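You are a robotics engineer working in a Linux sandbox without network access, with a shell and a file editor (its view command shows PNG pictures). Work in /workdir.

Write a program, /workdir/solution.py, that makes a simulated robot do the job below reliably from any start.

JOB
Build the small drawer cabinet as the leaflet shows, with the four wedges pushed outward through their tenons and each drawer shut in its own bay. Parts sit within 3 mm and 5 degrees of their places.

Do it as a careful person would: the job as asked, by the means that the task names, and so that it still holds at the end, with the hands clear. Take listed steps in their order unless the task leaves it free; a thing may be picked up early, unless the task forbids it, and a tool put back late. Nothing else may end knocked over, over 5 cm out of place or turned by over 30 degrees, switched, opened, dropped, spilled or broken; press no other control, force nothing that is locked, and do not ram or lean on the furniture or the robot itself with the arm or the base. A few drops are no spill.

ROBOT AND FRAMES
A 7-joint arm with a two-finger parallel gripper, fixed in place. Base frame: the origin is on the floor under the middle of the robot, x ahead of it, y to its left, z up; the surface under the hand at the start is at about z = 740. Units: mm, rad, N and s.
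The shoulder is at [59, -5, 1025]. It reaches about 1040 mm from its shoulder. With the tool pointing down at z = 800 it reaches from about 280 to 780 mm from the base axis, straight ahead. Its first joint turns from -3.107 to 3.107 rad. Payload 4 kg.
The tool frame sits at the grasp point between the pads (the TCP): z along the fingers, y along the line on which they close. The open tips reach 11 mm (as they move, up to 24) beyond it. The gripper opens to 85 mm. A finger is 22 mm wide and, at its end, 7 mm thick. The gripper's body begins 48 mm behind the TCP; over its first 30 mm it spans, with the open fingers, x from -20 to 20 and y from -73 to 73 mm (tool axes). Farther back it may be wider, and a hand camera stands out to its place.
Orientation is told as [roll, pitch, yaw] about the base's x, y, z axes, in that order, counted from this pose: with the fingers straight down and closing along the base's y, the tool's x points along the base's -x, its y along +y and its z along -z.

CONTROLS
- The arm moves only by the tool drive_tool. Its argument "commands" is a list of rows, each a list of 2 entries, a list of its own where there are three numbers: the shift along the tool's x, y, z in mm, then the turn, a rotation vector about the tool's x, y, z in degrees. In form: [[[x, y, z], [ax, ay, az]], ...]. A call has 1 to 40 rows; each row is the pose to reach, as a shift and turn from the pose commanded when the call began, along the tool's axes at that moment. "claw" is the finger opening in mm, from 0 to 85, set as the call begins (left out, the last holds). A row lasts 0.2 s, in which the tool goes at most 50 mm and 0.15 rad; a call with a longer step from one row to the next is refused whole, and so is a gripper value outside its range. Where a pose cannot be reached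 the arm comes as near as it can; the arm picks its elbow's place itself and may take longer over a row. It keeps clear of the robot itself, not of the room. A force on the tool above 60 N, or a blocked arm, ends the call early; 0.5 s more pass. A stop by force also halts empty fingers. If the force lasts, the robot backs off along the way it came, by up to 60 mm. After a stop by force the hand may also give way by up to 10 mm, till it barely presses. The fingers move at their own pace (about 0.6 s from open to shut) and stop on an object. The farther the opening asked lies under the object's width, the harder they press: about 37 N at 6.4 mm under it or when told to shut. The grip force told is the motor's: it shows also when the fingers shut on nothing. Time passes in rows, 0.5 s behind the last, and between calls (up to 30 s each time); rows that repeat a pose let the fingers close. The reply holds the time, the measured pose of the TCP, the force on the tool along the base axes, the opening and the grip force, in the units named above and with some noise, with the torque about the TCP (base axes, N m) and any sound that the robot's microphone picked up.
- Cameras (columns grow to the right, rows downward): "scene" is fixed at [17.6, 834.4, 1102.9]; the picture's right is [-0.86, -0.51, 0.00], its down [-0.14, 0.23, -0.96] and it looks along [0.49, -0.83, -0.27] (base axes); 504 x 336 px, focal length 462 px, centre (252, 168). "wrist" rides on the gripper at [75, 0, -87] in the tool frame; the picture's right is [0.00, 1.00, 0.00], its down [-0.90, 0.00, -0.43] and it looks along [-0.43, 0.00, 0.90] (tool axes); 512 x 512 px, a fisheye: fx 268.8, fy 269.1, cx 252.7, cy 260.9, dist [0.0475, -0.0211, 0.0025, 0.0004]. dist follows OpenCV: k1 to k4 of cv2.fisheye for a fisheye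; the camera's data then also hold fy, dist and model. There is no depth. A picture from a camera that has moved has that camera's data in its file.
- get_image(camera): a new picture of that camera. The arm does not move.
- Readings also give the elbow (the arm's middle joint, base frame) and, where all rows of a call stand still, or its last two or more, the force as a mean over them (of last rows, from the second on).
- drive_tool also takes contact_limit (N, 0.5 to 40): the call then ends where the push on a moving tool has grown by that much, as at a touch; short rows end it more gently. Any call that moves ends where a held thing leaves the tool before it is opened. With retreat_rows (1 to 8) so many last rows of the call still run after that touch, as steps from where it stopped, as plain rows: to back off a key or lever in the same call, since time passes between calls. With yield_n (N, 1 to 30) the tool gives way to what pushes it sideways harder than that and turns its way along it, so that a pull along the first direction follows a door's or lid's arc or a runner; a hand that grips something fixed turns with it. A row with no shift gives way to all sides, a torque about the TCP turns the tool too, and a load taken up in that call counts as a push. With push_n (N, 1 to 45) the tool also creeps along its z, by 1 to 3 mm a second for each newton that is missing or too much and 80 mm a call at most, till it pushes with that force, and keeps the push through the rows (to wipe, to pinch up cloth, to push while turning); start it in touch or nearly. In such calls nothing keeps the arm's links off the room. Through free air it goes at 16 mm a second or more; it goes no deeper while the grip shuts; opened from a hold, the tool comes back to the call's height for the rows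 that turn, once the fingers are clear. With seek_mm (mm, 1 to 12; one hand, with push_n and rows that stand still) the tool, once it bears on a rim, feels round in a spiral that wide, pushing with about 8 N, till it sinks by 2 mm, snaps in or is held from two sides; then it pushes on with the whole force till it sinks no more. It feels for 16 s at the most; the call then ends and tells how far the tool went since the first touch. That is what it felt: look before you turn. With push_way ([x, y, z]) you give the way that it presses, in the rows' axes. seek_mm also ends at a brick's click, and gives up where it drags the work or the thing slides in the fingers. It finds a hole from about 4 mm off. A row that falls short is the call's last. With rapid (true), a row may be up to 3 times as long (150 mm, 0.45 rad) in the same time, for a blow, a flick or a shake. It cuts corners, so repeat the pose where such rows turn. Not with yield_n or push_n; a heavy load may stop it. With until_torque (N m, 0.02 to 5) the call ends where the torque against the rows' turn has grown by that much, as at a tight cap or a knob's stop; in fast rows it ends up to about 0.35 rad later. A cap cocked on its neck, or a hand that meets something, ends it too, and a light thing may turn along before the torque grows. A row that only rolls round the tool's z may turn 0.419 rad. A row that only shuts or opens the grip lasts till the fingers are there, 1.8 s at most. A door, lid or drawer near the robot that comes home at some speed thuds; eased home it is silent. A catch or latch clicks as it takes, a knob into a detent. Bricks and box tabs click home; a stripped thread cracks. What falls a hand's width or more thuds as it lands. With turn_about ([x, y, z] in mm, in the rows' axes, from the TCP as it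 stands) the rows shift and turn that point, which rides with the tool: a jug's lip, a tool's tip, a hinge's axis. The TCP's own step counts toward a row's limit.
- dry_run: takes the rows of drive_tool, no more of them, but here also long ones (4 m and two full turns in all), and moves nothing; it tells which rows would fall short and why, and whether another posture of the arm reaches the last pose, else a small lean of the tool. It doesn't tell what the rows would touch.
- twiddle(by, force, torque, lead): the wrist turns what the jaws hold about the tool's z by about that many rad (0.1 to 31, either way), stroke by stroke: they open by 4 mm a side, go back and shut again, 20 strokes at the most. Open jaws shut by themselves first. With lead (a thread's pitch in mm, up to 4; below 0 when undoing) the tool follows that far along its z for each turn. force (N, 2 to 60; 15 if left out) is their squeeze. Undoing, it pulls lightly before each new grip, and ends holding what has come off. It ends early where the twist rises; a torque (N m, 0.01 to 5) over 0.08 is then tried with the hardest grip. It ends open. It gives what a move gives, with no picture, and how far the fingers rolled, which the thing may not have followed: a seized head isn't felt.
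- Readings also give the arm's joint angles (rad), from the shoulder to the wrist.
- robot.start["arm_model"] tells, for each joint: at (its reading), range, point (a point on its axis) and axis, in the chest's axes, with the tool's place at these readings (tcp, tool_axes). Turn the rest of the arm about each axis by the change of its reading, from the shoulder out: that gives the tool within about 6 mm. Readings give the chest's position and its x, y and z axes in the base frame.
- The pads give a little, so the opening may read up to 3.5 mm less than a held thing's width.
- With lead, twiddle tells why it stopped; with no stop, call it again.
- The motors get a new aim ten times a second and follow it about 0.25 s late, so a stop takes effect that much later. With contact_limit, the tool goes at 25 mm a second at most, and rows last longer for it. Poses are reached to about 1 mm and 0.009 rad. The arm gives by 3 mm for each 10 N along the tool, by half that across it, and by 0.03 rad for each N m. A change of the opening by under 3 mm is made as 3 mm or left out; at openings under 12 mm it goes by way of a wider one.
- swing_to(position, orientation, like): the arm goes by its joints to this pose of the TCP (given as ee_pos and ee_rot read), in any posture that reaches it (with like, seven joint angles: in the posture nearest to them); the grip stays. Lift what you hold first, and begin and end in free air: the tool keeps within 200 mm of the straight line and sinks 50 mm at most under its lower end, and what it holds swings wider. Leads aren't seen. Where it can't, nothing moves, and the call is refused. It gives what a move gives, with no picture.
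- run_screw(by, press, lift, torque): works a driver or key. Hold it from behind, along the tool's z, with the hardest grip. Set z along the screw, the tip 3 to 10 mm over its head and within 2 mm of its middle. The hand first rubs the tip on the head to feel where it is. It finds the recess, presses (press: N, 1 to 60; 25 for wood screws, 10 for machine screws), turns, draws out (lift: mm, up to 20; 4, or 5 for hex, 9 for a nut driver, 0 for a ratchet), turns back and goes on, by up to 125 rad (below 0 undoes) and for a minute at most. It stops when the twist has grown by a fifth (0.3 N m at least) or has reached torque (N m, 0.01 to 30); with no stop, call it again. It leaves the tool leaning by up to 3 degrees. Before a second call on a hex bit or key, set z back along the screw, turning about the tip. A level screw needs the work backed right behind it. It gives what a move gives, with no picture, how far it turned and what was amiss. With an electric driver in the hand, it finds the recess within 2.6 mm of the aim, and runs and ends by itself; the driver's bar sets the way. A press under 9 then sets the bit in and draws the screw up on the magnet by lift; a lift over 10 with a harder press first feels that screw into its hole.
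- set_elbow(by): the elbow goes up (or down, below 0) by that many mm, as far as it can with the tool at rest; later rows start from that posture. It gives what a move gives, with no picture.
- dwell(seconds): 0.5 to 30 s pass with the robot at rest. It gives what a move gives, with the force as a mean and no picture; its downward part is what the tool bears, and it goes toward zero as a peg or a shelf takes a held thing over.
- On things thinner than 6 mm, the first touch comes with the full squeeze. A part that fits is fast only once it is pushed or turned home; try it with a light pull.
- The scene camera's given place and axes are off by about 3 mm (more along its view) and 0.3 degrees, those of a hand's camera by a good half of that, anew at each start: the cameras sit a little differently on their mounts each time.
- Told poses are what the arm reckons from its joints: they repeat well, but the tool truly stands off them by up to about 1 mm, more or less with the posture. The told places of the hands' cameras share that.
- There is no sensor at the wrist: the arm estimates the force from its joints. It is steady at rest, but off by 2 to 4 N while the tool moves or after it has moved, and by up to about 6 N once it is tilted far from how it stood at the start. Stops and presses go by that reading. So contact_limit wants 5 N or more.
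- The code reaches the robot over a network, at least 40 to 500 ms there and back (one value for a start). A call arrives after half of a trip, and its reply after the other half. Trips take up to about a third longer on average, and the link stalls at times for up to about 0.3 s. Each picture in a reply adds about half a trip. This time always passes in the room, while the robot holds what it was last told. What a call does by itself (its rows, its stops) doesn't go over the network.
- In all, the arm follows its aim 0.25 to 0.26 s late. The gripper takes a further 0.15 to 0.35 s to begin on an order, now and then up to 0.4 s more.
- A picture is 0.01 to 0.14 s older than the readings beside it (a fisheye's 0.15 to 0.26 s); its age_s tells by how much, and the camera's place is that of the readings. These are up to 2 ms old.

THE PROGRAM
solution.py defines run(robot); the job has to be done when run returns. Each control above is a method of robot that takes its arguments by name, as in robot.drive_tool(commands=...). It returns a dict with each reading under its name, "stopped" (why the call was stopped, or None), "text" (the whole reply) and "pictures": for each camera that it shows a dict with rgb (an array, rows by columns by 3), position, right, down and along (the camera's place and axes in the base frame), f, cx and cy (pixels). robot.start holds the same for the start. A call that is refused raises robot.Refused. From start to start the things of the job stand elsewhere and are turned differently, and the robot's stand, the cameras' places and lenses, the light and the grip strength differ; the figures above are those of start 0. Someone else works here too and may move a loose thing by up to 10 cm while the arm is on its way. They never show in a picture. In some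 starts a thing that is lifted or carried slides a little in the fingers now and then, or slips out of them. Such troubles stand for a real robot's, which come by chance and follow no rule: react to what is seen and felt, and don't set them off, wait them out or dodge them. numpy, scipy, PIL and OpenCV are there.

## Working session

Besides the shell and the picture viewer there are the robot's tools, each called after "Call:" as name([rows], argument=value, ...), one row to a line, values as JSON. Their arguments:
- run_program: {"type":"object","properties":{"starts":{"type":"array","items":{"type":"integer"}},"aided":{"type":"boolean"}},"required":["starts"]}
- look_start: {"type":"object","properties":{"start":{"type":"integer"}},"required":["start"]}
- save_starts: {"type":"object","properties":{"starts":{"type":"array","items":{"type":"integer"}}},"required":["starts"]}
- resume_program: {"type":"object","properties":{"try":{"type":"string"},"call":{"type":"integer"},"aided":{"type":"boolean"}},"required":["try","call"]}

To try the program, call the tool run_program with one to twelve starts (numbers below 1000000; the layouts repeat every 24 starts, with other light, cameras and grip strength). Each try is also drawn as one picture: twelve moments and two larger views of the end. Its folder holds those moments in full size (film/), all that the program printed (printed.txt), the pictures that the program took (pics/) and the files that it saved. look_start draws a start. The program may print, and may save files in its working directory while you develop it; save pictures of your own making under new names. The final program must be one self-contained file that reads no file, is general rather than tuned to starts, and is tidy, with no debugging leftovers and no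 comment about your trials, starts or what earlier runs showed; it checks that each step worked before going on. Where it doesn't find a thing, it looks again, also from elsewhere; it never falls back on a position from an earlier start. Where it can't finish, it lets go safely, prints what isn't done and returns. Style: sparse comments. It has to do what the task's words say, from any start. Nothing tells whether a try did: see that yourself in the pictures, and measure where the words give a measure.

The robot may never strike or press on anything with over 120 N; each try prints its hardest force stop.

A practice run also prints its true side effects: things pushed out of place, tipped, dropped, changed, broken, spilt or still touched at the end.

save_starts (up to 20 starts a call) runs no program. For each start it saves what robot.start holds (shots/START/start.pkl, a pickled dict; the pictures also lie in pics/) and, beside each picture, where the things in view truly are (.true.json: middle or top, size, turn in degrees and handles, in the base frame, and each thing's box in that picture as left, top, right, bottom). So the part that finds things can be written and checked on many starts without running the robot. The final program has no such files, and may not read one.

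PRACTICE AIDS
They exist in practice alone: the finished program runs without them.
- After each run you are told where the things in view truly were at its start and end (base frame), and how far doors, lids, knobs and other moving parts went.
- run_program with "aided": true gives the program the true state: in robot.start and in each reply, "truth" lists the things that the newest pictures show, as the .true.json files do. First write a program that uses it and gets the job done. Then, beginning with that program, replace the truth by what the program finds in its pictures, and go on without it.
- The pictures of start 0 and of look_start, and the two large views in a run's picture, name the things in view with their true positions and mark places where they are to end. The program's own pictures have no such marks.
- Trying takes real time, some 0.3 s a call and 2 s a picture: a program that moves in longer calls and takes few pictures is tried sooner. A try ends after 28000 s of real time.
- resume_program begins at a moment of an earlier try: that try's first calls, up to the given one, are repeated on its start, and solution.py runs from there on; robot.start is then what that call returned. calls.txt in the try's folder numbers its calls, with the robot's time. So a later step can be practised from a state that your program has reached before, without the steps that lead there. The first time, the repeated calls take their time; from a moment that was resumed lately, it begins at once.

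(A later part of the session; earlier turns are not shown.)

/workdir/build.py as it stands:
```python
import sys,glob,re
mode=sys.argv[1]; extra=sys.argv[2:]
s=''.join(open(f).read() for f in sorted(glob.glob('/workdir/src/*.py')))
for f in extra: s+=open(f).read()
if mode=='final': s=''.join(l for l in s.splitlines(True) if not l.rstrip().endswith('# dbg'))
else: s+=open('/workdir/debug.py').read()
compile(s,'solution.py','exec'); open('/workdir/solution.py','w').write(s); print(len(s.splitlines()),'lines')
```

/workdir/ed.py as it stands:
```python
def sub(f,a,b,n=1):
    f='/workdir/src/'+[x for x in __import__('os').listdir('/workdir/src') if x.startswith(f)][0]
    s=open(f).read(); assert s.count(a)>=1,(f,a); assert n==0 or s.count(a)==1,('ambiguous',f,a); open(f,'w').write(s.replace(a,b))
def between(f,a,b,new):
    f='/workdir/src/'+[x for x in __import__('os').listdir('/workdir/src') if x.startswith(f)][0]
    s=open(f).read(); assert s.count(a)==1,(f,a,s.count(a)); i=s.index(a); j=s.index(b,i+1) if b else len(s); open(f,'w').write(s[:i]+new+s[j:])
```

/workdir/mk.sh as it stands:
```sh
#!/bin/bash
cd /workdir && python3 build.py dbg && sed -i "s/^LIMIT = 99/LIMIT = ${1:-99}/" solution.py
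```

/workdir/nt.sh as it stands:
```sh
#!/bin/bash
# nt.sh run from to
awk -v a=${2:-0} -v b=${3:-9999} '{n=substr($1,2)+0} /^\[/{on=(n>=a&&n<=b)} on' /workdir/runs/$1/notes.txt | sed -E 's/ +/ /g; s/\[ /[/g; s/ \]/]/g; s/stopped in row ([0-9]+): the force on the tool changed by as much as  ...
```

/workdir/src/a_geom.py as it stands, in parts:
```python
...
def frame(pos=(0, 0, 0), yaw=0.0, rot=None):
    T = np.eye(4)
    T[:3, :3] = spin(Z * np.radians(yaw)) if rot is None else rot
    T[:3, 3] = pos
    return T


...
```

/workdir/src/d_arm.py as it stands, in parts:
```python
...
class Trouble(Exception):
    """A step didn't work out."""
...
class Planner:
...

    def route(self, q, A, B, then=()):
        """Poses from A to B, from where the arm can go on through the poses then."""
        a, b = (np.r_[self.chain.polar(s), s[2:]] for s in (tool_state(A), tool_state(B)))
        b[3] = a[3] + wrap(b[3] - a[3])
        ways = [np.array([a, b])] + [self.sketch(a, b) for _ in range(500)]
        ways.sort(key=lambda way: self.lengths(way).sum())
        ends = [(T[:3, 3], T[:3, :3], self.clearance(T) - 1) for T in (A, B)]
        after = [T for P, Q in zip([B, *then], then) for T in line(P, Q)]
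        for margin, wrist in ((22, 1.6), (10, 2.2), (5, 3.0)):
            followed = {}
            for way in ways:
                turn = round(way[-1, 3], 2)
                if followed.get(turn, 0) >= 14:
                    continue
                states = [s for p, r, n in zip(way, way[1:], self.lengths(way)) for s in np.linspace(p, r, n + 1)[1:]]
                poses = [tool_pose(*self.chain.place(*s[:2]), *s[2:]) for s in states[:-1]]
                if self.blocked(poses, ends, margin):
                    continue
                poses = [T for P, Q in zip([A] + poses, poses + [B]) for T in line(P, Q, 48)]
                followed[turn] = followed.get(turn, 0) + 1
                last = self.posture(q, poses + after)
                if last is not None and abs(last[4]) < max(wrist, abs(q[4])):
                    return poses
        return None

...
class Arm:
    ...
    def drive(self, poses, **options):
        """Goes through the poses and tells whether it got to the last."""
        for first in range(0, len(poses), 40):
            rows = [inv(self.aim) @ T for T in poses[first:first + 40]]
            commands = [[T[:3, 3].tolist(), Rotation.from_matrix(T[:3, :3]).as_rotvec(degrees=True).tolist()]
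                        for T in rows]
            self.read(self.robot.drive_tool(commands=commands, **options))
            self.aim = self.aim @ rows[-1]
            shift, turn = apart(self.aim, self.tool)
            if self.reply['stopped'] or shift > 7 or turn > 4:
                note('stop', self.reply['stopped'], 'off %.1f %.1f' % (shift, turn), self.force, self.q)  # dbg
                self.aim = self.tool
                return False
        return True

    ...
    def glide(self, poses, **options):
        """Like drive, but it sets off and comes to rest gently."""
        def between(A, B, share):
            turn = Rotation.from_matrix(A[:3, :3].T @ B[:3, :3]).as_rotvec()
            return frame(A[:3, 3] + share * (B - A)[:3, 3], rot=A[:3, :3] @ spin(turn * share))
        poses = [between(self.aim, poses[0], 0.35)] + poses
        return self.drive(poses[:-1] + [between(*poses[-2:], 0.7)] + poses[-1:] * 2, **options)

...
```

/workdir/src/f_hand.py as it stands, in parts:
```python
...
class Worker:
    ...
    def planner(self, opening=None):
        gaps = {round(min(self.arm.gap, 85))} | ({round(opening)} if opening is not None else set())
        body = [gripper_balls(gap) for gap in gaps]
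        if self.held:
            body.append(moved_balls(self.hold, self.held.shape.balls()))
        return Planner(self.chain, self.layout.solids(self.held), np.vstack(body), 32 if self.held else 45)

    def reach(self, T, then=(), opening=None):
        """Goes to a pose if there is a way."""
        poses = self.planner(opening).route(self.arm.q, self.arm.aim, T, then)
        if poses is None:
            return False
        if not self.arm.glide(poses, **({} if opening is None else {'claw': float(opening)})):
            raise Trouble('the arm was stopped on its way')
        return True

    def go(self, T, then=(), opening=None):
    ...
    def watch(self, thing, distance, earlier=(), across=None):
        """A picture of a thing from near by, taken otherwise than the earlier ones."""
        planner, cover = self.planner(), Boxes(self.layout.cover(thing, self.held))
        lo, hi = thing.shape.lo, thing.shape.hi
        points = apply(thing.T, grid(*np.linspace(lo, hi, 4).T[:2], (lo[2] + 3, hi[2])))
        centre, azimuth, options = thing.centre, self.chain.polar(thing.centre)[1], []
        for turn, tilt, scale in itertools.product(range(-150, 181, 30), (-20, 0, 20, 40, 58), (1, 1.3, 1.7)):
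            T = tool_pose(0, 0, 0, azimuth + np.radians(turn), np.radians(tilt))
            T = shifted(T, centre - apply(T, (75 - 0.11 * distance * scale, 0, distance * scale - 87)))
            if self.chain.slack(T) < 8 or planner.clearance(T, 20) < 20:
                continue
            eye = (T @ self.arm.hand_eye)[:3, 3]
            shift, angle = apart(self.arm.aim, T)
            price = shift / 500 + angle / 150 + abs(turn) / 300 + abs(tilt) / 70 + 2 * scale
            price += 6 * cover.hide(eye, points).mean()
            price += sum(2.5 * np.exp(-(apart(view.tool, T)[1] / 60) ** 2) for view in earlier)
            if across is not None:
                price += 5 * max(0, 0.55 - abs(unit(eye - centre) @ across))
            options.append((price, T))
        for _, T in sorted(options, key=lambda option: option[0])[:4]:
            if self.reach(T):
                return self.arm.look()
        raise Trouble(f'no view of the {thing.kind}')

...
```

```bash
cd /workdir; ./nt.sh 015_start1 60; echo; ./nt.sh 015_start6 84 | grep -v 'follow wedge'; echo;  ./nt.sh 015_start2 16; ./nt.sh 015_start5 72
```

```text
[60 122] follow back 0.53 66 [0.72 0.07 -0.02 -0.01 0.11 -0.12] err [0.8 -0.1 -2.3] -0 t0
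[60 122] follow red drawer 0.78 207 [-0.05 -0.51 0 0 0 -0.48] 
[60 122] == back [-29.26 0 121.46 3.14 -0.26] 22 0
[62 129] follow back 0.85 50 [0.64 -0.4 0.01 0.17 0.06 0.25] err [0.8 -1.1 -2.3] -0 t0
[62 129] follow red drawer 0.73 218 [0.1 -0.36 0 0 0 0.1] 
[62 129] follow wedge 0.51 83 [-2.63 0.86 0 0 0 -7.78] err [1.1 1.3 -1.8] 167 t0
[64 135] gripped back gap 6.0 off [-0.69 0.18 -0.22 0.27 -0.07 -0.05] F [-2 -0.5 0.]
[67 140] held back 0.79 0.8 84 [0.51 -0.13 0.11 0.17 -0.3 -0.18] [0.65 -0.18 0.21 0.16 -0.39 -0.2] err [0.2 -1.2 -2.8] 0 t0 nominal err [0.8 -1.3 -2.5] 0 t0
[67 140] cabinet 0.74 0.74 451 [0.27 -0.04 0.14 -0.08] [0.28 -0.05 -0.09] err [0.9 -0.6 -1.7] -1 t0
[69 142] held back 0.73 0.74 84 [0.41 -0.26 0.03 -0.07 -0.11 -0.05] [0.25 -0.28 -0.14 -0.07 0.48 -0.07] err [0.8 -1.4 -3.3] 0 t0 nominal err [1.4 -1.1 -3.] 0 t0
[69 142] cabinet 0.75 0.74 416 [0.01 0.1 0.06 -0.03] [0.01 0.11 -0.03] err [0.9 -0.5 -1.8] -1 t0
[70 143] ready back [0.3 0.77 -0.34 -0.09 -0.01 0.05] F [-1.8 -0.5 -1.5]
[71 151] pushed True F [-1.2 1.1 -0.6] [-0.02, -0.19, 0.15] None None
[72 151] held back 0.61 0.74 34 [-0.05 0.01 0.12 0 -0.07 -0.] [2.62 -0.05 0.98 -0.06 -0.35 0.06] err [-0.1 -0.9 -2.6] -1 t0 nominal err [0.5 -0.8 -2.4] -1 t0
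[72 151] cabinet 0.71 0.72 184 [-0.45 -0.01 0.15 0.02] [-0.46 -0.01 0.01] err [0.6 -0.2 -1.7] -1 t0
[72 151] short 4.6 [1.43 0.25 4.61] [0.06 0.1 -0.03] err [-0.1 -0.9 -2.6] -1 t0
[74 156] held back 0.77 0.73 80 [0.24 -0.78 -0 -0.39 -0.04 -0.15] [0.81 -0.72 -0.06 -0.36 -0.41 -0.13] err [0.4 -0.7 -2.8] 0 t1 nominal err [1.1 -0.3 -2.7] 0 t1
[74 156] cabinet 0.6 0.6 409 [0.25 -0.07 0.14 0.12] [0.26 -0.08 0.16] err [0.8 -0.4 -1.7] -1 t0
[75 158] stop None off 10.4 0.3 [-0.6 0.1 -0.6] [0.09 0.52 -0.64 1.31 0.56 1.39 1.6]
[75 158] ready back [-2.96 -4.84 -0.73 0.18 0.1 0.18] F [-0.6 0.1 -0.6]
[76 165] stop touch row 29 off 42.2 3.4 [-1.6 -0.8 1.8] [0.14 0.62 -0.58 1.57 0.72 1.09 1.38]
[76 165] pushed False F [-1.6 -0.8 1.8] [0.0, -0.13, 0.09] None None
[77 165] held back 0.27 0.34 44 [0.16 0.12 -0.03 0.1 0 -0.35] [20.09 -0.93 -1.91 -0.39 -5.58 -0.08] err [-4.1 4.8 -27.4] -0 t48 nominal err [-3.5 5.4 -27.3] 1 t48
[77 165] cabinet 0.31 0.31 313 [0.54 -0.17 -0.04 -0.02] [0.6 -0.2 -0.02] err [0 -0.9 -1.9] 0 t0
[77 165] short 42.1 [7.2 1.49 42.08] [0.44 -3.19 -0.01] err [-4.2 4.9 -27.4] 0 t48
[79 170] held back 0.3 0.36 84 [0.26 -0.96 -0.06 -0.35 -0.04 -0.21] [-11.12 -1.2 -6.18 -0.49 8.56 -0.3] err [-4.7 4.1 -26.6] 0 t48 nominal err [-3.8 5.1 -26.4] 1 t48
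[79 170] cabinet 0.63 0.63 447 [0.17 0.58 0.17 -0.16] [0.19 0.63 -0.2] err [0.5 -0.6 -1.7] 0 t0
[80 172] ready back [-0.22 0.2 0.06 -0.34 0.39 -0.26] F [-0.4 -0.4 -0.8]
[81 178] stop touch row 29 off 45.3 2.2 [-2.4 0.3 0.] [0.14 0.61 -0.57 1.55 0.69 1.09 1.42]
[81 178] pushed False F [-2.4 0.3 0.] [-0.21, -0.27, 0.15] None None
[82 178] held back 0.28 0.35 46 [0.08 -0.02 -0.04 0.02 0.1 -0.27] [-10.74 -0.63 -1.72 -0.11 8.77 -0.57] err [-5.8 4.5 -27.4] 0 t47 nominal err [-5.3 5.1 -27.2] 1 t47
[82 178] cabinet 0.27 0.27 332 [-0.19 0.13 -0.09 0.03] [-0.21 0.17 0.06] err [0.5 -0.4 -1.9] 0 t0
[82 178] Traceback (most recent call last):
 try: plain_run(REC)
 builder.work()
 self.assemble()
 self.build(SEATS[self.done])
 self.put_in(seat, turn)
 site, error = self.measure(seat, turn)
 site = self.see_cabinet(view)
 raise Trouble('the cabinet is not where it was')
<run_path>.Trouble: the cabinet is not where it was

[82 178] wall 310 cpu 16

[84 181] held divider 0.36 0.5 54 [-0.28 0.25 -0.22 -0.02 -0.04 -0.01] [-0.31 1.5 -11.61 -6.57 -0.09 -0.25] err [-0.7 0.6 -2.] 0 t0 nominal err [-0.8 0.1 -2.2] 0 t0
[84 181] cabinet 0.59 0.59 306 [-0.16 0.32 0.48 0.01] [-0.16 0.34 0.01] err [-0.7 0.3 -0.6] -0 t0
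[86 183] held divider 0.52 0.6 47 [-0.22 -0.09 -0.53 -0.12 -0.04 -0.25] [-0 -8.63 -13.27 -7.56 -0.05 -0.35] err [-0.6 0.3 -2.5] -0 t0 nominal err [-0.4 -0.4 -2.1] 0 t0
[86 183] cabinet 0.6 0.59 273 [-0.19 -0.08 0.44 -0.03] [-0.2 -0.08 -0.03] err [-0.9 0.3 -0.6] -0 t0
[87 185] ready bottom divider [-0.13 0.92 -0.17 -0.23 -0.42 0.02] F [2.8 -2.6 -0.6]
[88 187] pushed True F [2.7 -1.4 -0.1] [0.07, 0.25, 0.27] None None
[89 187] held divider 0.55 0.57 47 [-0.02 -0.09 -0.25 -0.06 -0.01 -0.13] [0.15 -6.09 -9.73 -5.18 0 -0.15] err [-0.6 0.5 -2.4] -0 t0 nominal err [-0.4 -0.1 -1.8] -0 t0
[89 187] cabinet 0.58 0.58 240 [0.39 -0.11 0.44 0.02] [0.41 -0.11 0.02] err [-0.7 0 -0.6] -0 t0
[89 187] short -1.3 [-0.24 -0.73 -1.32] [-0.58 -0.09 -0.24] err [-0.6 0.5 -2.4] -0 t0
[92 191] cabinet 0.44 0.46 376 [-0.07 -0.12 0.05 -0.07] [-0.08 0.99 0.43] err [-0.8 -0 -1.] -0 t0
[92 191] seated bottom divider 0.57 42 [-2.89 -0.03 -0.99 -0.07 -0.56 0.14] err [-2.7 2.6 -1.5] -0 t0
[92 191] CHECKPOINT 4 calls 91
[94 196] follow divider 0.88 54 [-0.02 -0.88 -0.02 0.08 -0 0.03] err [-1.7 -0 -1.6] -0 t0
[94 196] == bottom divider [-0 -24.98 44.53 1.57 0.58] 22 0
[96 199] follow divider 0.9 54 [-0.03 0.12 -0.01 -0.03 -0 0.11] err [-1.6 0.1 -1.6] 0 t0
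[98 204] gripped divider gap 9.3 off [-0.51 0.84 -0.05 -0.02 -0.23 -0.06] F [1.7 -0.5 -1.]
[101 212] held divider 0.48 0.59 47 [-0.36 0.18 -0.38 -0.07 -0.05 -0.09] [-0.38 3.45 -8.23 -0.08 -0.06 0.01] err [-0.4 0 -2.] -0 t0 nominal err [-0.5 -0.7 -1.9] -0 t0
[101 212] cabinet 0.61 0.61 389 [-0.22 0.39 0.04 0.08] [-0.23 0.41 0.09] err [-0.7 0.4 -1.] -0 t0
[103 214] held divider 0.59 0.65 47 [-0.12 0.24 -0.49 -0.1 -0.03 -0.24] [-0.06 5.38 -5.85 0.12 -0.02 -0.13] err [-0.6 0.4 -3.1] -1 t0 nominal err [-0.7 -0.6 -2.5] -0 t0
[103 214] cabinet 0.53 0.54 348 [-0.64 -0.14 -0.03 0.02] [-0.68 -0.15 0.03] err [-1.3 0.7 -1.1] -0 t0
[104 216] ready bottom divider [-0.06 1.01 0.1 -0.21 -0.34 -0.01] F [2.9 -1 -1.2]
[105 218] pushed True F [2.7 -1.7 -1.1] [0.19, 0.26, 0.3] None None
[106 218] held divider 0.57 0.57 47 [-0.06 -0.06 -0.16 -0.05 -0.01 -0.09] [-0.07 -0.56 -0.16 -0.81 -0.01 -0.12] err [-0.9 0.6 -3.1] -0 t0 nominal err [-1 -0.5 -2.3] 0 t0
[106 218] cabinet 0.52 0.52 323 [0.41 0.12 -0.12 0.04] [0.43 0.13 0.04] err [-0.9 0.5 -1.2] -0 t0
[106 218] short -1.4 [-0.01 -0.54 -1.43] [-0.45 -0.14 -0.15] err [-0.9 0.6 -3.1] -0 t0
[109 223] cabinet 0.54 0.54 435 [-0.16 -0.25 0.1 0.] [-0.17 -0.26 0.] err [-1.2 0.4 -0.9] -0 t0
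[109 223] seated bottom divider 0.81 54 [-0.04 -0.79 -0.89 0.12 -0 0.25] err [-1.5 0.1 -1.3] 0 t0
[109 223] CHECKPOINT 5 calls 108
[111 227] follow shelf 0.69 266 [0.87 -0.76 0 0 0 0.01] err [-0.6 -0 -0.5] -0 t0
[111 227] inspect shelf 0.69 0.35 err [-0.6 -0 -0.5] -0 t0
[111 227] == lower shelf [-12 -36 34.95 0 0.] 20 0
[113 231] follow shelf 0.79 153 [0.48 -0.06 0 0 0 -0.11] err [-0.3 -0.4 -0.5] -0 t0
[115 235] gripped shelf gap 6.1 off [1.41 0.18 -0.79 -0.11 0 0.08] F [2.4 0.4 -0.8]
[118 241] held shelf 0.67 0.67 134 [0.35 0.23 -0.26 0.11 0.18 -0.16] [0.39 0.28 -0.17 0.22 0.37 -0.15] err [-0.7 0.7 -0.9] -0 t0 nominal err [-0 -0.1 0.2] -0 t0
[118 241] cabinet 0.6 0.6 379 [0.85 0.26 -0.3 0.15] [0.85 0.32 0.22] err [-0.4 0.1 -1.3] 0 t0
[120 243] held shelf 0.7 0.7 133 [0.02 0.12 0.01 0.09 0.09 -0.1] [0.08 0.15 0.21 0.14 0.41 -0.11] err [-0.8 0.8 -1.] 0 t0 nominal err [-0.2 -0.1 0.1] 0 t0
[120 243] cabinet 0.59 0.59 330 [0.11 0.18 -0.33 -0.01] [0.12 0.27 -0.03] err [-0.2 0.2 -1.4] 0 t0
[121 245] ready lower shelf [1 0.4 -0.5 -0.2 0.02 0.01] F [1.7 -0.9 -0.4]
[122 250] pushed True F [-0.2 -2.3 -0.7] [0.18, -0.11, -0.28] None None
[123 250] held shelf 0.65 0.69 116 [-0.36 -0.15 -0.38 0.15 0.18 0.16] [-3.87 -0.26 -6.25 0.09 0.31 0.25] err [-0.4 0.5 -2.4] 0 t0 nominal err [0.5 -0.4 -0.9] 0 t0
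[123 250] cabinet 0.72 0.73 90 [0.53 -0.63 0.08 0.01] [0.61 -0.75 0.08] err [-0.2 -0.6 -1.] 0 t0
[123 250] short -1.0 [-0.27 0.95 -0.89] [-0.09 0.18 0.06] err [-0.4 0.5 -2.4] 0 t0
[126 254] cabinet 0.7 0.7 217 [-0.47 0.12 0.2 -0.07] [-0.51 0.12 -0.08] err [-0.5 -0.2 -0.8] 0 t0
[126 254] seated lower shelf 0.73 90 [-0.05 1 -1.1 0.4 -0.24 -0.13] err [-0.7 -0.2 -1.4] -0 t0
[126 254] CHECKPOINT 6 calls 125
[128 259] follow divider 0.9 54 [0.27 -0.96 -0 0.07 0.02 -0.07] err [-0.6 -0.1 -1.5] -0 t0
[128 259] follow blue drawer 0.81 118 [-0.38 -0.53 0 0 0 0.12] err [-1.7 0.2 -1.] -0 t0
[128 259] == lower divider [0 0 43.49 1.57 0.] 22 0
[130 262] follow divider 0.77 78 [-0.07 -0.2 0 0.06 -0.15 -0.02] err [-0.8 -0.2 -1.5] -0 t0
[132 266] gripped divider gap 8.7 off [-0.09 1.5 0.55 0.02 -0.36 -0.19] F [0.6 0.1 0.3]
[134 275] stop None off 21.2 0.4 [1.6 -0.8 -0.8] [0.59 0.73 0.27 1.36 -0.2 1.09 0.62]
[134 275] Traceback (most recent call last):
 try: plain_run(REC)
 builder.work()
 self.assemble()
 self.build(SEATS[self.done])
 self.put_in(seat, turn)
 self.go(tool_at(cabinet.T, seat.wait), [tool_at(cabinet.T, seat.ready), tool_at(cabinet.T, seat.free)])
 if self.reach(T, then, opening):
 raise Trouble('the arm was stopped on its way')
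<run_path>.Trouble: the arm was stopped on its way

[134 275] wall 451 cpu 24

[22 52] stop None off 17.4 2.0 [0.1 -0.4 -1.1] [0.73 1.28 -1.12 2.41 1.78 2.05 -3.06]
[22 52] Traceback (most recent call last):
 try: plain_run(REC)
 builder.work()
 self.survey()
 self.calibrate()
 views.append(self.watch(plinth, 215, views, plinth.T[:3, 1] if k == 3 else None))
 if self.reach(T):
 raise Trouble('the arm was stopped on its way')
<run_path>.Trouble: the arm was stopped on its way

[22 52] wall 72 cpu 4
[74 163] cabinet 0.77 0.77 307 [0.73 0.24 0.17 -0.06] [0.75 0.25 -0.07] err [0.4 -0.3 -0.3] 0 t0
[74 163] seated back 0.77 46 [-0.15 0.08 -0.21 -0.2 0.12 0.11] err [0.9 0.1 -1.] 1 t0
[74 163] CHECKPOINT 3 calls 73
[75 163] REFUSED row 5 steps farther than a row can; nothing moved
[75 163] Traceback (most recent call last):
 try: plain_run(REC)
 builder.work()
 self.assemble()
 self.build(SEATS[self.done])
 thing, grip, turn = self.choose(seat)
 self.inspect(thing)
 view = self.watch(thing, max(150, 0.8 * size), views, across)
 if self.reach(T):
 if not self.arm.glide(poses, **({} if opening is None else {'claw': float(opening)})):
 return self.drive(poses[:-1] + [between(*poses[-2:], 0.7)] + poses[-1:] * 2, **options)
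 self.read(self.robot.drive_tool(commands=commands, **options))
 try: d = getattr(s.robot, name)(**kw)
Refused: row 5 steps farther than a row can; nothing moved

[75 163] wall 264 cpu 17
```

```bash
cd /workdir && cat > tmp/t2.py <<'E'
import pickle,numpy as np
for run,ks in (('015_start1',(71,75)),('015_start6',(74,134)),('015_start2',(22,)),('015_start5',(75,))):
    L=pickle.load(open(f'runs/{run}/log.pkl','rb'))
    for k in ks:
        n,kw,d=L[k-1]; print(run,k,n,len(kw['commands']),d.get('text',d)[:420] if 'text' in d else d)
        c=np.array(kw['commands']); print(np.round(np.c_[np.linalg.norm(np.diff(c[:,0],axis=0),axis=1),np.linalg.norm(np.diff(c[:,1],axis=0),axis=1)].T[:,-14:],1))
E
./r tmp/t2.py
```

```text
015_start1 71 drive_tool 36 clock: 151.2
ee_pos: [554.3, 170.6, 889.1]
ee_rot: [0.0, -0.253, -0.777]
force: [-1.2, 1.1, -0.6]
torque: [-0.02, -0.19, 0.15]
finger_gap: 6.0
grasp_force: 23.1
joint angles: [0.124, 0.679, -0.571, 1.576, 0.709, 1.035, 1.391]
elbow: [321.0, 25.7, 1353.9]
joints allow a turn about the tool's z of: [5.934, -1.92]
chest position: [-0.0, 0.0, 1024.8]
chest axes: [[1.0, 0.0, 0.0], [0.0, 1.0, 0.0], [0.0, 0.0, 1.0]]
[[4.7 4.7 4.7 4.7 4.7 4.7 4.7 4.7 4.7 4.7 4.7 4.7 4.7 0. ]
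 [0.  0.  0.  0.  0.  0.  0.  0.  0.  0.  0.  0.  0.  0. ]]
015_start1 75 drive_tool 6 clock: 158.5
ee_pos: [551.5, 167.3, 1041.6]
ee_rot: [0.003, -0.251, -0.777]
force: [-0.6, 0.1, -0.6]
torque: [0.11, -0.09, -0.01]
finger_gap: 6.0
grasp_force: 22.9
joint angles: [0.089, 0.522, -0.644, 1.314, 0.564, 1.388, 1.6]
elbow: [265.9, 11.9, 1390.9]
joints allow a turn about the tool's z of: [5.061, -1.745]
chest position: [-0.0, 0.0, 1024.8]
chest axes: [[1.0, 0.0, 0.0], [0.0, 1.0, 0.0], [0.0, 0.0, 1.0]]
[[3.2 4.9 3.4 1.5 0. ]
 [0.1 0.2 0.1 0.  0. ]]
015_start6 74 drive_tool 7 clock: 159.4
ee_pos: [550.9, 309.7, 928.0]
ee_rot: [0.002, -0.258, -0.667]
force: [0.3, -0.8, -0.8]
torque: [0.03, 0.05, -0.33]
finger_gap: 13.9
grasp_force: 0.5
joint angles: [0.34, 0.805, -0.716, 1.257, 0.784, 1.309, 1.346]
elbow: [344.9, 93.9, 1320.0]
joints allow a turn about the tool's z of: [5.585, -1.92]
chest position: [0.0, 0.0, 1024.7]
chest axes: [[1.0, 0.0, 0.0], [0.0, 1.0, 0.0], [0.0, 0.0, 1.0]]
[[ 4.1  6.3 14.7 10.3  4.4  0. ]
 [ 0.   0.   0.   0.   0.   0. ]]
015_start6 134 drive_tool 27 clock: 275.3
ee_pos: [561.0, 233.1, 881.2]
ee_rot: [0.004, -0.005, -2.234]
force: [1.6, -0.8, -0.8]
torque: [0.17, 0.23, -0.12]
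finger_gap: 8.7
grasp_force: 19.7
joint angles: [0.588, 0.726, 0.274, 1.356, -0.197, 1.089, 0.62]
elbow: [297.1, 150.8, 1338.0]
joints allow a turn about the tool's z of: [4.189, -3.142]
chest position: [0.0, 0.0, 1024.7]
chest axes: [[1.0, 0.0, 0.0], [0.0, 1.0, 0.0], [0.0, 0.0, 1.0]]
[[27.8 27.3 26.8 26.4 25.9 25.5 34.  34.  34.  34.  34.  23.8 10.2  0. ]
 [ 0.3  0.3  0.3  0.3  0.3  0.3  0.1  0.1  0.1  0.1  0.1  0.1  0.   0. ]]
015_start2 22 drive_tool 39 clock: 52.4
ee_pos: [348.4, 282.9, 833.8]
ee_rot: [-0.002, 0.998, -3.098]
force: [0.1, -0.4, -1.1]
torque: [-0.2, -0.34, -0.07]
finger_gap: 0.0
grasp_force: 16.8
joint angles: [0.731, 1.279, -1.119, 2.409, 1.782, 2.051, -3.065]
elbow: [365.0, 261.1, 1150.7]
out of reach, approached as far as the arm can: row 36 (row 36: joint 6, 7 at its end (1 is at the shoulder); short by 8.0 mm and 0.035 rad)
joints allow a turn a
[[  6.1   6.1  28.1  28.1  28.1  28.1  28.1  28.1  28.1  28.1  28.1   8.5
    3.6   0. ]
 [  7.9 353.    7.9   7.9   7.8   7.8   7.8   7.8   7.8   7.8   7.8   0.
    0.    0. ]]
015_start5 75 drive_tool 15 {'refused': 'row 5 steps farther than a row can; nothing moved'}
[[ 25.2  38.8  38.8 116.3 116.3 116.3 110.3 109.2 107.3  84.7  84.7  59.3
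   25.4   0. ]
 [  4.8   7.3   7.3   7.2   7.2   7.2   4.2   4.2   4.2   3.9   3.9   2.7
    1.2   0. ]]
```

```bash
cd /workdir && python3 - <<'E'
from ed import *
sub('d','''            self.aim = self.aim @ rows[-1]
''','''            last = self.aim @ rows[-1]
            self.aim = frame(last[:3, 3], rot=Rotation.from_matrix(last[:3, :3]).as_matrix())
''')
sub('d','def route(self, q, A, B, then=()):','def route(self, q, A, B, then=(), easy=False):')
sub('d','for margin, wrist in ((22, 1.6), (10, 2.2), (5, 3.0)):','for margin, wrist in ((22, 1.5), (10, 2.2), (5, 3.0))[:1 if easy else 3]:')
between('f','    def reach(self','    def go(','''    def reach(self, T, then=(), opening=None, easy=False):
        """Goes to a pose if there is a way."""
        poses = self.planner(opening).route(self.arm.q, self.arm.aim, T, then, easy)
        if poses is None:
            return False
        arrived = self.arm.glide(poses, **({} if opening is None else {'claw': float(opening)}))
        if self.arm.reply['stopped']:
            raise Trouble('the arm was stopped on its way')
        return arrived

''')
sub('f','''        for _, T in sorted(options, key=lambda option: option[0])[:4]:
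            if self.reach(T):
''','''        for easy, (_, T) in itertools.product((True, False), sorted(options, key=lambda option: option[0])[:6]):
            if self.reach(T, easy=easy):
''')
E
./mk.sh
```

```text
1676 lines
```

Call:
run_program(starts=[1,6,2,5], aided=true)

```text
start 1: the program ran to its end; ended at 385 s after 200 calls; force stops 0; side effects: kc top is still touched; picture: runs/016_start1/film.png
truly, at the start (base frame, mm): cabinet plinth middle [546.0, 126.0, 752.0], turned -44.0 degrees; left cabinet side middle [277.0, 464.0, 850.0], turned -45.0 degrees; right cabinet side middle [312.0, 429.0, 850.0], turned -45.0 degrees; white back panel middle [620.0, 224.0, 822.0], turned -45.0 degrees; brown divider middle [349.0, 392.0, 775.0], turned -45.0 degrees; brown divider middle [380.0, 361.0, 775.0], turned -45.0 degrees; brown divider middle [411.0, 330.0, 775.0], turned -45.0 degrees; brown divider middle [443.0, 298.0, 775.0], turned -45.0 degrees; lipped shelf middle [685.0, -150.0, 751.0], turned -40.0 degrees; lipped shelf middle [736.0, -54.0, 751.0], turned -45.0 degrees; crested top board middle [833.0, 27.0, 769.0], turned -45.0 degrees; dark wedge middle [388.0, 212.0, 748.0], turned 125.0 degrees; dark wedge middle [443.0, 83.0, 748.0], turned -60.0 degrees; dark wedge middle [479.0, 14.0, 748.0], turned 48.0 degrees; dark wedge middle [560.0, -66.0, 748.0], turned -145.0 degrees; blue drawer middle [176.0, 436.0, 760.0], turned -134.0 degrees
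truly, at the end (base frame, mm): cabinet plinth middle [546.0, 126.0, 752.0], turned -45.0 degrees; left cabinet side middle [471.0, 201.0, 851.0], turned -45.0 degrees; right cabinet side middle [621.0, 53.0, 850.0], turned -45.0 degrees; white back panel middle [572.0, 154.0, 840.0], turned -45.0 degrees; brown divider middle [544.0, 127.0, 891.0], turned -45.0 degrees; brown divider middle [545.0, 126.0, 836.0], turned -45.0 degrees; brown divider middle [520.0, 149.0, 781.0], turned -45.0 degrees; brown divider middle [569.0, 100.0, 781.0], turned -45.0 degrees; lipped shelf middle [542.0, 124.0, 873.0], turned -45.0 degrees; lipped shelf middle [543.0, 123.0, 818.0], turned -45.0 degrees; crested top board middle [545.0, 129.0, 998.0], turned -45.0 degrees; dark wedge middle [388.0, 212.0, 748.0], turned 125.0 degrees; dark wedge middle [443.0, 83.0, 748.0], turned -60.0 degrees; dark wedge middle [479.0, 14.0, 748.0], turned 48.0 degrees; dark wedge middle [560.0, -66.0, 748.0], turned -145.0 degrees; blue drawer middle [176.0, 436.0, 760.0], turned -134.0 degrees
ile "solution.py", line 1516, in see_cabinet
    raise Trouble('the cabinet is not where it was')
<run_path>.Trouble: the cabinet is not where it was

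start 6: the program ran to its end; ended at 270 s after 133 calls; force stops 0; side effects: none; picture: runs/016_start6/film.png
truly, at the start (base frame, mm): cabinet plinth middle [551.0, 256.0, 752.0], turned -38.0 degrees; left cabinet side middle [277.0, 605.0, 850.0], turned -45.0 degrees; right cabinet side middle [313.0, 570.0, 850.0], turned -45.0 degrees; white back panel middle [620.0, 366.0, 822.0], turned -45.0 degrees; brown divider middle [349.0, 533.0, 775.0], turned -45.0 degrees; brown divider middle [380.0, 502.0, 775.0], turned -45.0 degrees; brown divider middle [412.0, 471.0, 775.0], turned -45.0 degrees; brown divider middle [443.0, 440.0, 775.0], turned -45.0 degrees; lipped shelf middle [651.0, -1.0, 751.0], turned -47.0 degrees; lipped shelf middle [784.0, 36.0, 751.0], turned -33.0 degrees; crested top board middle [890.0, 128.0, 769.0], turned 135.0 degrees; dark wedge middle [569.0, 515.0, 748.0], turned 108.0 degrees; dark wedge middle [514.0, 121.0, 748.0], turned -58.0 degrees; dark wedge middle [435.0, 210.0, 748.0], turned 128.0 degrees; blue drawer middle [155.0, 532.0, 760.0], turned -87.0 degrees; red drawer middle [286.0, 425.0, 760.0], turned -40.0 degrees
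truly, at the end (base frame, mm): cabinet plinth middle [551.0, 256.0, 752.0], turned -38.0 degrees; left cabinet side middle [468.0, 322.0, 850.0], turned -38.0 degrees; right cabinet side middle [634.0, 192.0, 850.0], turned -38.0 degrees; white back panel middle [574.0, 287.0, 840.0], turned -38.0 degrees; brown divider middle [349.0, 533.0, 775.0], turned -45.0 degrees; brown divider middle [519.0, 581.0, 778.0], turned -44.0 degrees; brown divider middle [522.0, 276.0, 781.0], turned -37.0 degrees; brown divider middle [577.0, 233.0, 781.0], turned -38.0 degrees; lipped shelf middle [549.0, 253.0, 817.0], turned -38.0 degrees; lipped shelf middle [784.0, 36.0, 751.0], turned -33.0 degrees; crested top board middle [890.0, 128.0, 769.0], turned 135.0 degrees; dark wedge middle [569.0, 515.0, 748.0], turned 108.0 degrees; dark wedge middle [514.0, 121.0, 748.0], turned -58.0 degrees; dark wedge middle [435.0, 210.0, 748.0], turned 128.0 degrees; dark wedge middle [670.0, 412.0, 748.0], turned -167.0 degrees; blue drawer middle [155.0, 532.0, 760.0], turned -87.0 degrees
^^^^
  File "solution.py", line 1190, in reach
    raise Trouble('the arm was stopped on its way')
<run_path>.Trouble: the arm was stopped on its way

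start 2: the program ran to its end; ended at 237 s after 110 calls; force stops 0; side effects: kc divider2 is still touched; picture: runs/016_start2/film.png
truly, at the start (base frame, mm): cabinet plinth middle [532.0, 277.0, 752.0], turned -45.0 degrees; left cabinet side middle [277.0, 605.0, 850.0], turned -45.0 degrees; right cabinet side middle [313.0, 570.0, 850.0], turned -45.0 degrees; white back panel middle [620.0, 366.0, 822.0], turned -45.0 degrees; brown divider middle [349.0, 533.0, 775.0], turned -45.0 degrees; brown divider middle [380.0, 502.0, 775.0], turned -45.0 degrees; brown divider middle [412.0, 471.0, 775.0], turned -45.0 degrees; brown divider middle [443.0, 440.0, 775.0], turned -45.0 degrees; lipped shelf middle [711.0, -64.0, 751.0], turned 127.0 degrees; lipped shelf middle [723.0, 97.0, 751.0], turned -45.0 degrees; crested top board middle [859.0, 125.0, 769.0], turned -45.0 degrees; dark wedge middle [575.0, 348.0, 748.0], turned 139.0 degrees; dark wedge middle [614.0, 67.0, 748.0], turned -20.0 degrees; dark wedge middle [428.0, 225.0, 748.0], turned -27.0 degrees; dark wedge middle [507.0, 120.0, 748.0], turned -35.0 degrees; blue drawer middle [166.0, 554.0, 760.0], turned -148.0 degrees
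truly, at the end (base frame, mm): cabinet plinth middle [532.0, 278.0, 752.0], turned -45.0 degrees; left cabinet side middle [458.0, 352.0, 850.0], turned -45.0 degrees; right cabinet side middle [607.0, 204.0, 850.0], turned -45.0 degrees; white back panel middle [559.0, 305.0, 840.0], turned -45.0 degrees; brown divider middle [349.0, 533.0, 775.0], turned -45.0 degrees; brown divider middle [380.0, 502.0, 775.0], turned -45.0 degrees; brown divider middle [555.0, 251.0, 791.0], turned -45.0 degrees; brown divider middle [443.0, 440.0, 775.0], turned -45.0 degrees; lipped shelf middle [711.0, -64.0, 751.0], turned 127.0 degrees; lipped shelf middle [723.0, 97.0, 751.0], turned -45.0 degrees; dark wedge middle [614.0, 67.0, 748.0], turned -20.0 degrees; dark wedge middle [428.0, 225.0, 748.0], turned -27.0 degrees; dark wedge middle [507.0, 120.0, 748.0], turned -35.0 degrees; blue drawer middle [166.0, 554.0, 760.0], turned -148.0 degrees; red drawer middle [321.0, 351.0, 760.0], turned 135.0 degrees; yellow drawer middle [476.0, 642.0, 760.0], turned 109.0 degrees
  File "solution.py", line 1554, in put_in
    raise Trouble(f'the {seat.name} does not go in')
<run_path>.Trouble: the bottom divider does not go in

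start 5: the program ran to its end; ended at 407 s after 184 calls; force stops 0; side effects: kc top is still touched; picture: runs/016_start5/film.png
truly, at the start (base frame, mm): cabinet plinth middle [583.0, 243.0, 752.0], turned -61.0 degrees; left cabinet side middle [313.0, 570.0, 850.0], turned -45.0 degrees; right cabinet side middle [348.0, 535.0, 850.0], turned -45.0 degrees; white back panel middle [655.0, 330.0, 822.0], turned -45.0 degrees; brown divider middle [385.0, 498.0, 775.0], turned -45.0 degrees; brown divider middle [416.0, 467.0, 775.0], turned -45.0 degrees; brown divider middle [447.0, 436.0, 775.0], turned -45.0 degrees; brown divider middle [478.0, 404.0, 775.0], turned -45.0 degrees; lipped shelf middle [703.0, -20.0, 751.0], turned -45.0 degrees; lipped shelf middle [769.0, 52.0, 751.0], turned -45.0 degrees; crested top board middle [899.0, 91.0, 769.0], turned -42.0 degrees; dark wedge middle [524.0, 44.0, 748.0], turned -38.0 degrees; dark wedge middle [502.0, 123.0, 748.0], turned -68.0 degrees; dark wedge middle [430.0, 218.0, 748.0], turned -113.0 degrees; blue drawer middle [191.0, 566.0, 760.0], turned 49.0 degrees; red drawer middle [256.0, 440.0, 760.0], turned -101.0 degrees
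truly, at the end (base frame, mm): cabinet plinth middle [583.0, 243.0, 752.0], turned -60.0 degrees; left cabinet side middle [531.0, 334.0, 851.0], turned -60.0 degrees; right cabinet side middle [635.0, 151.0, 851.0], turned -60.0 degrees; white back panel middle [616.0, 262.0, 840.0], turned -60.0 degrees; brown divider middle [581.0, 243.0, 891.0], turned -60.0 degrees; brown divider middle [581.0, 242.0, 836.0], turned -60.0 degrees; brown divider middle [564.0, 272.0, 781.0], turned -60.0 degrees; brown divider middle [598.0, 212.0, 781.0], turned -60.0 degrees; lipped shelf middle [578.0, 241.0, 873.0], turned -60.0 degrees; lipped shelf middle [579.0, 241.0, 818.0], turned -60.0 degrees; crested top board middle [583.0, 242.0, 998.0], turned -60.0 degrees; dark wedge middle [730.0, 338.0, 748.0], turned 102.0 degrees; dark wedge middle [524.0, 44.0, 748.0], turned -38.0 degrees; dark wedge middle [502.0, 123.0, 748.0], turned -68.0 degrees; dark wedge middle [430.0, 218.0, 748.0], turned -113.0 degrees; blue drawer middle [191.0, 566.0, 760.0], turned 49.0 degrees
ile "solution.py", line 1516, in see_cabinet
    raise Trouble('the cabinet is not where it was')
<run_path>.Trouble: the cabinet is not where it was
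```

```bash
cd /workdir; ./nt.sh 016_start6 128 | grep -v 'follow wedge' | head -12; echo; ./nt.sh 016_start2 76 | grep -v 'follow wedge' | head -32; python3 - <<'E'
import pickle
L=pickle.load(open('runs/016_start6/log.pkl','rb'))
print(L[-1][2]['text'][:700])
E
```

```text
[128 257] follow divider 0.9 54 [0.45 -0.03 -0.01 0.04 0.03 -0.08] err [0.1 0.2 -1.6] -0 t0
[128 257] follow blue drawer 0.79 124 [-0.31 -0.44 0 0 0 0.06] err [-1.7 0.3 -1.] -0 t0
[128 257] == lower divider [0 0 43.49 1.57 0.] 22 0
[130 260] follow divider 0.84 78 [0.08 -0.71 0.01 0.08 -0.03 -0.03] err [-0.4 -0.4 -1.5] -0 t0
[132 264] gripped divider gap 8.7 off [-0.3 0.38 0.15 -0.11 -0 -0.05] F [2 0 -0.5]
[134 270] stop stopped in row 11: the held thing left the tool; the commanded pose is now the measured one off 261.4 4.3 [1.7 -0.7 0.5] [1.16 0.65 0.61 1.08 -0.36 1.51 0.2]
[134 270] Traceback (most recent call last):
 try: plain_run(REC)
 builder.work()
 self.assemble()
 self.build(SEATS[self.done])
 self.put_in(seat, turn)

[76 175] ready back [0.32 -1.53 0.06 -0.32 0.02 -0.01] F [-0.6 0.1 -2.]
[77 183] pushed True F [1 -0.1 2.6] [0.0, -0.3, 0.04] None None
[78 183] held back 0.68 0.66 28 [0.07 -0.19 -0.24 -0.18 -0.03 -0.03] [-1.58 -0.21 -1.69 -0.15 0.73 -0.08] err [-0.7 -0.1 -1.5] -0 t0 nominal err [-1.3 0.3 -0.7] -0 t0
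[78 183] cabinet 0.41 0.41 170 [-0.07 0.14 0.04 0.02] [-0.09 0.19 0.04] err [-1.8 0.7 -0.1] -0 t0
[78 183] short -0.9 [-0.12 -0 -0.91] [0.05 -0.02 0.04] err [-0.7 -0.1 -1.5] -0 t0
[81 187] cabinet 0.54 0.54 380 [-0.15 -0.1 -0.03 -0.06] [-0.17 -0.08 -0.1] err [-1.9 0.8 -0.2] -0 t0
[81 187] seated back 0.65 63 [-1.04 -0.04 -0.8 0.1 0.78 -0.] err [-0.8 -0.2 -1.5] -0 t0
[81 187] CHECKPOINT 3 calls 80
[83 192] follow divider 0.75 54 [0.33 -0.73 0 0.02 0.03 -0.03] err [-2.4 -0.4 -0.6] 0 t0
[83 192] == bottom divider [-0 -24.98 44.53 1.57 0.58] 22 0
[85 195] follow divider 0.87 54 [0.33 0.36 -0.03 -0.03 0.02 -0.09] err [-1.9 -0.4 -0.7] -0 t0
[85 195] follow yellow drawer 0.81 218 [-0.9 -0.31 0 0 0 0.13] 
[87 201] gripped divider gap 8.7 off [0.44 -0.32 0.13 -0.06 0.3 -0.] F [0.1 0.2 -0.1]
[90 210] held divider 0.28 0.55 54 [-0.14 -0.5 -0.55 -0.12 -0 0.38] [-0.29 -3.23 -12.56 -4.74 -0.03 0.12] err [-1.4 -0.7 1.3] 0 t4 nominal err [-0.7 -0.1 2.] -0 t4
[90 210] cabinet 0.5 0.52 315 [1.05 -0.08 0.64 0.1] [1.21 -0.08 0.12] err [-1.3 -0 0.5] -0 t0
[92 212] held divider 0.3 0.58 54 [-0.3 -0.69 -0.48 -0.12 -0.02 0.31] [-0.09 -10.01 -14.65 -5.83 -0.01 0.04] err [-1.8 -0.2 2.1] 0 t4 nominal err [-0.8 0.3 2.7] -0 t4
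[92 212] cabinet 0.54 0.54 280 [-0.07 0.04 0.64 0.06] [-0.07 0.03 0.06] err [-1.3 0.1 0.5] 0 t0
[93 214] ready bottom divider [-0.38 -0.88 0.18 0.06 0.29 0.09] F [-1.1 0 -2.6]
[94 216] stop touch row 6 off 7.0 0.6 [-0.8 0.7 -1.1] [-0.18 0.8 -0.71 2.09 -0.9 -0.25 1.5]
[94 216] pushed False F [-0.8 0.7 -1.1] [-0.14, -0.29, 0.03] None None
[95 216] held divider 0.31 0.51 52 [-0.26 -0.58 -0.46 -0.1 -0.02 0.32] [0 -1.91 -16.49 -9.4 -0.07 -0.41] err [-2.1 -0.2 1.3] 0 t5 nominal err [-1.2 0.3 1.9] -0 t5
[95 216] cabinet 0.63 0.63 258 [0.05 0.34 0.6 0.05] [0.05 0.37 0.05] err [-1 0.3 0.5] 0 t0
[95 216] short 5.9 [-0.73 -0.66 5.85] [0.55 -0.07 -0.15] err [-1.5 0 1.8] -0 t5
[97 218] held divider 0.3 0.54 52 [-0.28 -0.53 -0.41 -0.09 -0.02 0.32] [-0.11 -10.23 -14.08 -6.58 -0.01 -0.] err [-2.3 -0.6 1.4] 0 t5 nominal err [-1.4 -0.1 1.9] -0 t5
[97 218] cabinet 0.64 0.64 271 [-0.09 -0.01 0.63 0.02] [-0.09 -0.01 0.03] err [-1.1 0.3 0.5] 0 t0
[98 220] ready bottom divider [-0.36 0.26 -0.29 0.02 -0.11 0.15] F [-0.7 2.6 -0.8]
[99 222] stop touch row 7 off 6.8 0.2 [-0.4 3 0.] [-0.16 0.79 -0.68 2.09 -0.92 -0.22 1.5]
[99 222] pushed False F [-0.4 3 0.] [-0.45, -0.07, -0.19] None None
[100 222] held divider 0.3 0.59 54 [-0.36 -0.59 -0.41 -0.1 -0.03 0.31] [-0.12 -10.52 -14.56 -5.26 -0 0.1] err [-2.3 -0.4 1.9] 0 t6 nominal err [-1.3 0.1 2.5] -0 t6
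[100 222] cabinet 0.62 0.62 252 [-0 -0.07 0.68 -0.] [-0 -0.07 0.] err [-1.1 0.3 0.5] 0 t0
[100 222] short 5.3 [-0.54 -1.09 5.28] [0.06 0 -0.15] err [-1.6 -0.3 2.3] -0 t6
[102 224] held divider 0.28 0.58 54 [-0.29 -0.6 -0.46 -0.11 -0.02 0.31] [-0.12 -9.99 -14.57 -5.86 -0 0.07] err [-2.3 -0.3 2.1] 0 t6 nominal err [-1.4 0.2 2.7] -0 t6
clock: 269.9
ee_pos: [417.2, 423.6, 1028.6]
ee_rot: [-0.003, 0.0, -2.307]
force: [1.7, -0.7, 0.5]
torque: [0.02, 0.44, -0.26]
finger_gap: 0.0
grasp_force: 15.8
joint angles: [1.159, 0.646, 0.607, 1.077, -0.356, 1.515, 0.202]
elbow: [169.0, 232.1, 1358.0]
joints allow a turn about the tool's z of: [3.665, -3.142]
chest position: [0.0, 0.0, 1024.7]
chest axes: [[1.0, -0.0001, 0.0], [0.0001, 1.0, 0.0], [0.0, 0.0, 1.0]]
heard: thud
stopped in row 11: the held thing left the tool; the commanded pose is now the measured one
```

```bash
cd /workdir && ./nt.sh 016_start1 186 | grep -v 'follow wedge' | head -8; ./nt.sh 016_start5 170 | grep -v 'follow wedge' | head -9; grep -h ' held ' runs/016*/notes.txt | sed -E 's/.*held ([a-z ]+) [0-9].*nominal/\1/' | awk '{printf "%s; ", $0}' | sed -E 's/ +/ /g; s/err //g; s/tilt /t/g' | cut -c1-100
```

```text
[186 356] held divider 0.57 0.63 56 [-0.07 -0.39 0.11 0.08 -0 -0.12] [-0.18 0.13 -0.8 1.12 0.09 -0.19] err [-1.6 -1.2 -2.] -0 t0 nominal err [-1.3 -1.4 -3.8] 0 t0
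[186 356] cabinet 0.57 0.57 764 [-0.66 0.04 0.47 0.09] [-0.85 0.04 0.13] err [-0.2 1 -1.4] -0 t0
[187 359] ready upper divider [-0.1 -0.27 0.29 -0.34 0.03 0.19] F [-1.9 -1.8 0.9]
[188 361] pushed True F [-2 -2.8 3.1] [0.1, -0.05, 0.2] None None
[189 361] held divider 0.7 0.73 43 [0.02 -0.28 0.01 0.04 0.01 -0.13] [0.01 -0.52 -0.57 0.1 0.01 -0.13] err [-1.5 -1.4 -2.3] -0 t0 nominal err [-0.9 -1.4 -4.1] 0 t0
[189 361] cabinet 0.54 0.54 673 [0.27 0.14 0.15 0.07] [0.31 0.14 0.07] err [0.1 0.9 -1.7] 0 t0
[189 361] short -0.1 [-0.83 -0.15 -0.08] [0.2 -0.24 -0.34] err [-1.5 -1.4 -2.3] -0 t0
[192 365] cabinet 0.59 0.59 804 [-0.17 0.16 0.19 0.01] [-0.2 0.16 0.02] err [0.1 1.1 -1.6] 0 t0
[170 372] held divider 0.65 0.67 55 [0.16 -0.11 -0.05 0.03 -0.07 0.11] [0.17 0.63 -1.15 1.15 -0.12 0.06] err [-0.3 -1 -1.1] 0 t0 nominal err [-0.9 -0.4 -1.] -0 t0
[170 372] cabinet 0.59 0.59 773 [0.38 -0.25 0.49 -0.03] [0.46 -0.25 -0.04] err [0.1 -0.4 -0.5] -0 t0
[171 374] ready upper divider [0.09 -0.49 0.1 -0.01 0.14 0.02] F [2.8 -0.9 -0.6]
[172 377] pushed True F [2.9 0.5 0.] [-0.04, 0.34, 0.09] None None
[173 377] held divider 0.75 0.79 40 [0.01 -0.82 0.26 0.12 0 0.03] [0.02 -1.11 -0.66 -1.43 0 0.04] err [-1 -1.7 -1.5] 0 t0 nominal err [-0.8 -0.7 -1.6] -0 t0
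[173 377] cabinet 0.59 0.59 660 [0.33 0.49 0.54 -0.] [0.43 0.49 -0.02] err [0.7 -0.4 -0.4] -0 t0
[173 377] short -0.5 [-0.69 -1.18 -0.54] [0.19 -0.1 0.1] err [-1 -1.7 -1.5] 0 t0
[176 381] cabinet 0.62 0.62 820 [0.14 -0.44 0.3 0.02] [0.15 -0.45 0.02] err [0.3 -0.8 -0.7] -0 t0
[176 381] seated upper divider 0.63 58 [-0.61 -0.63 -0.27 0.27 -0.12 -0.12] err [-0.8 -1.8 -1.5] -0 t0
right side [-0.4 0.6 -2.2] -1 t0; right side [ 0.1 0.9 -2.3] -1 t0; right side [-0.2 0. -2.8] -1 t0;
```

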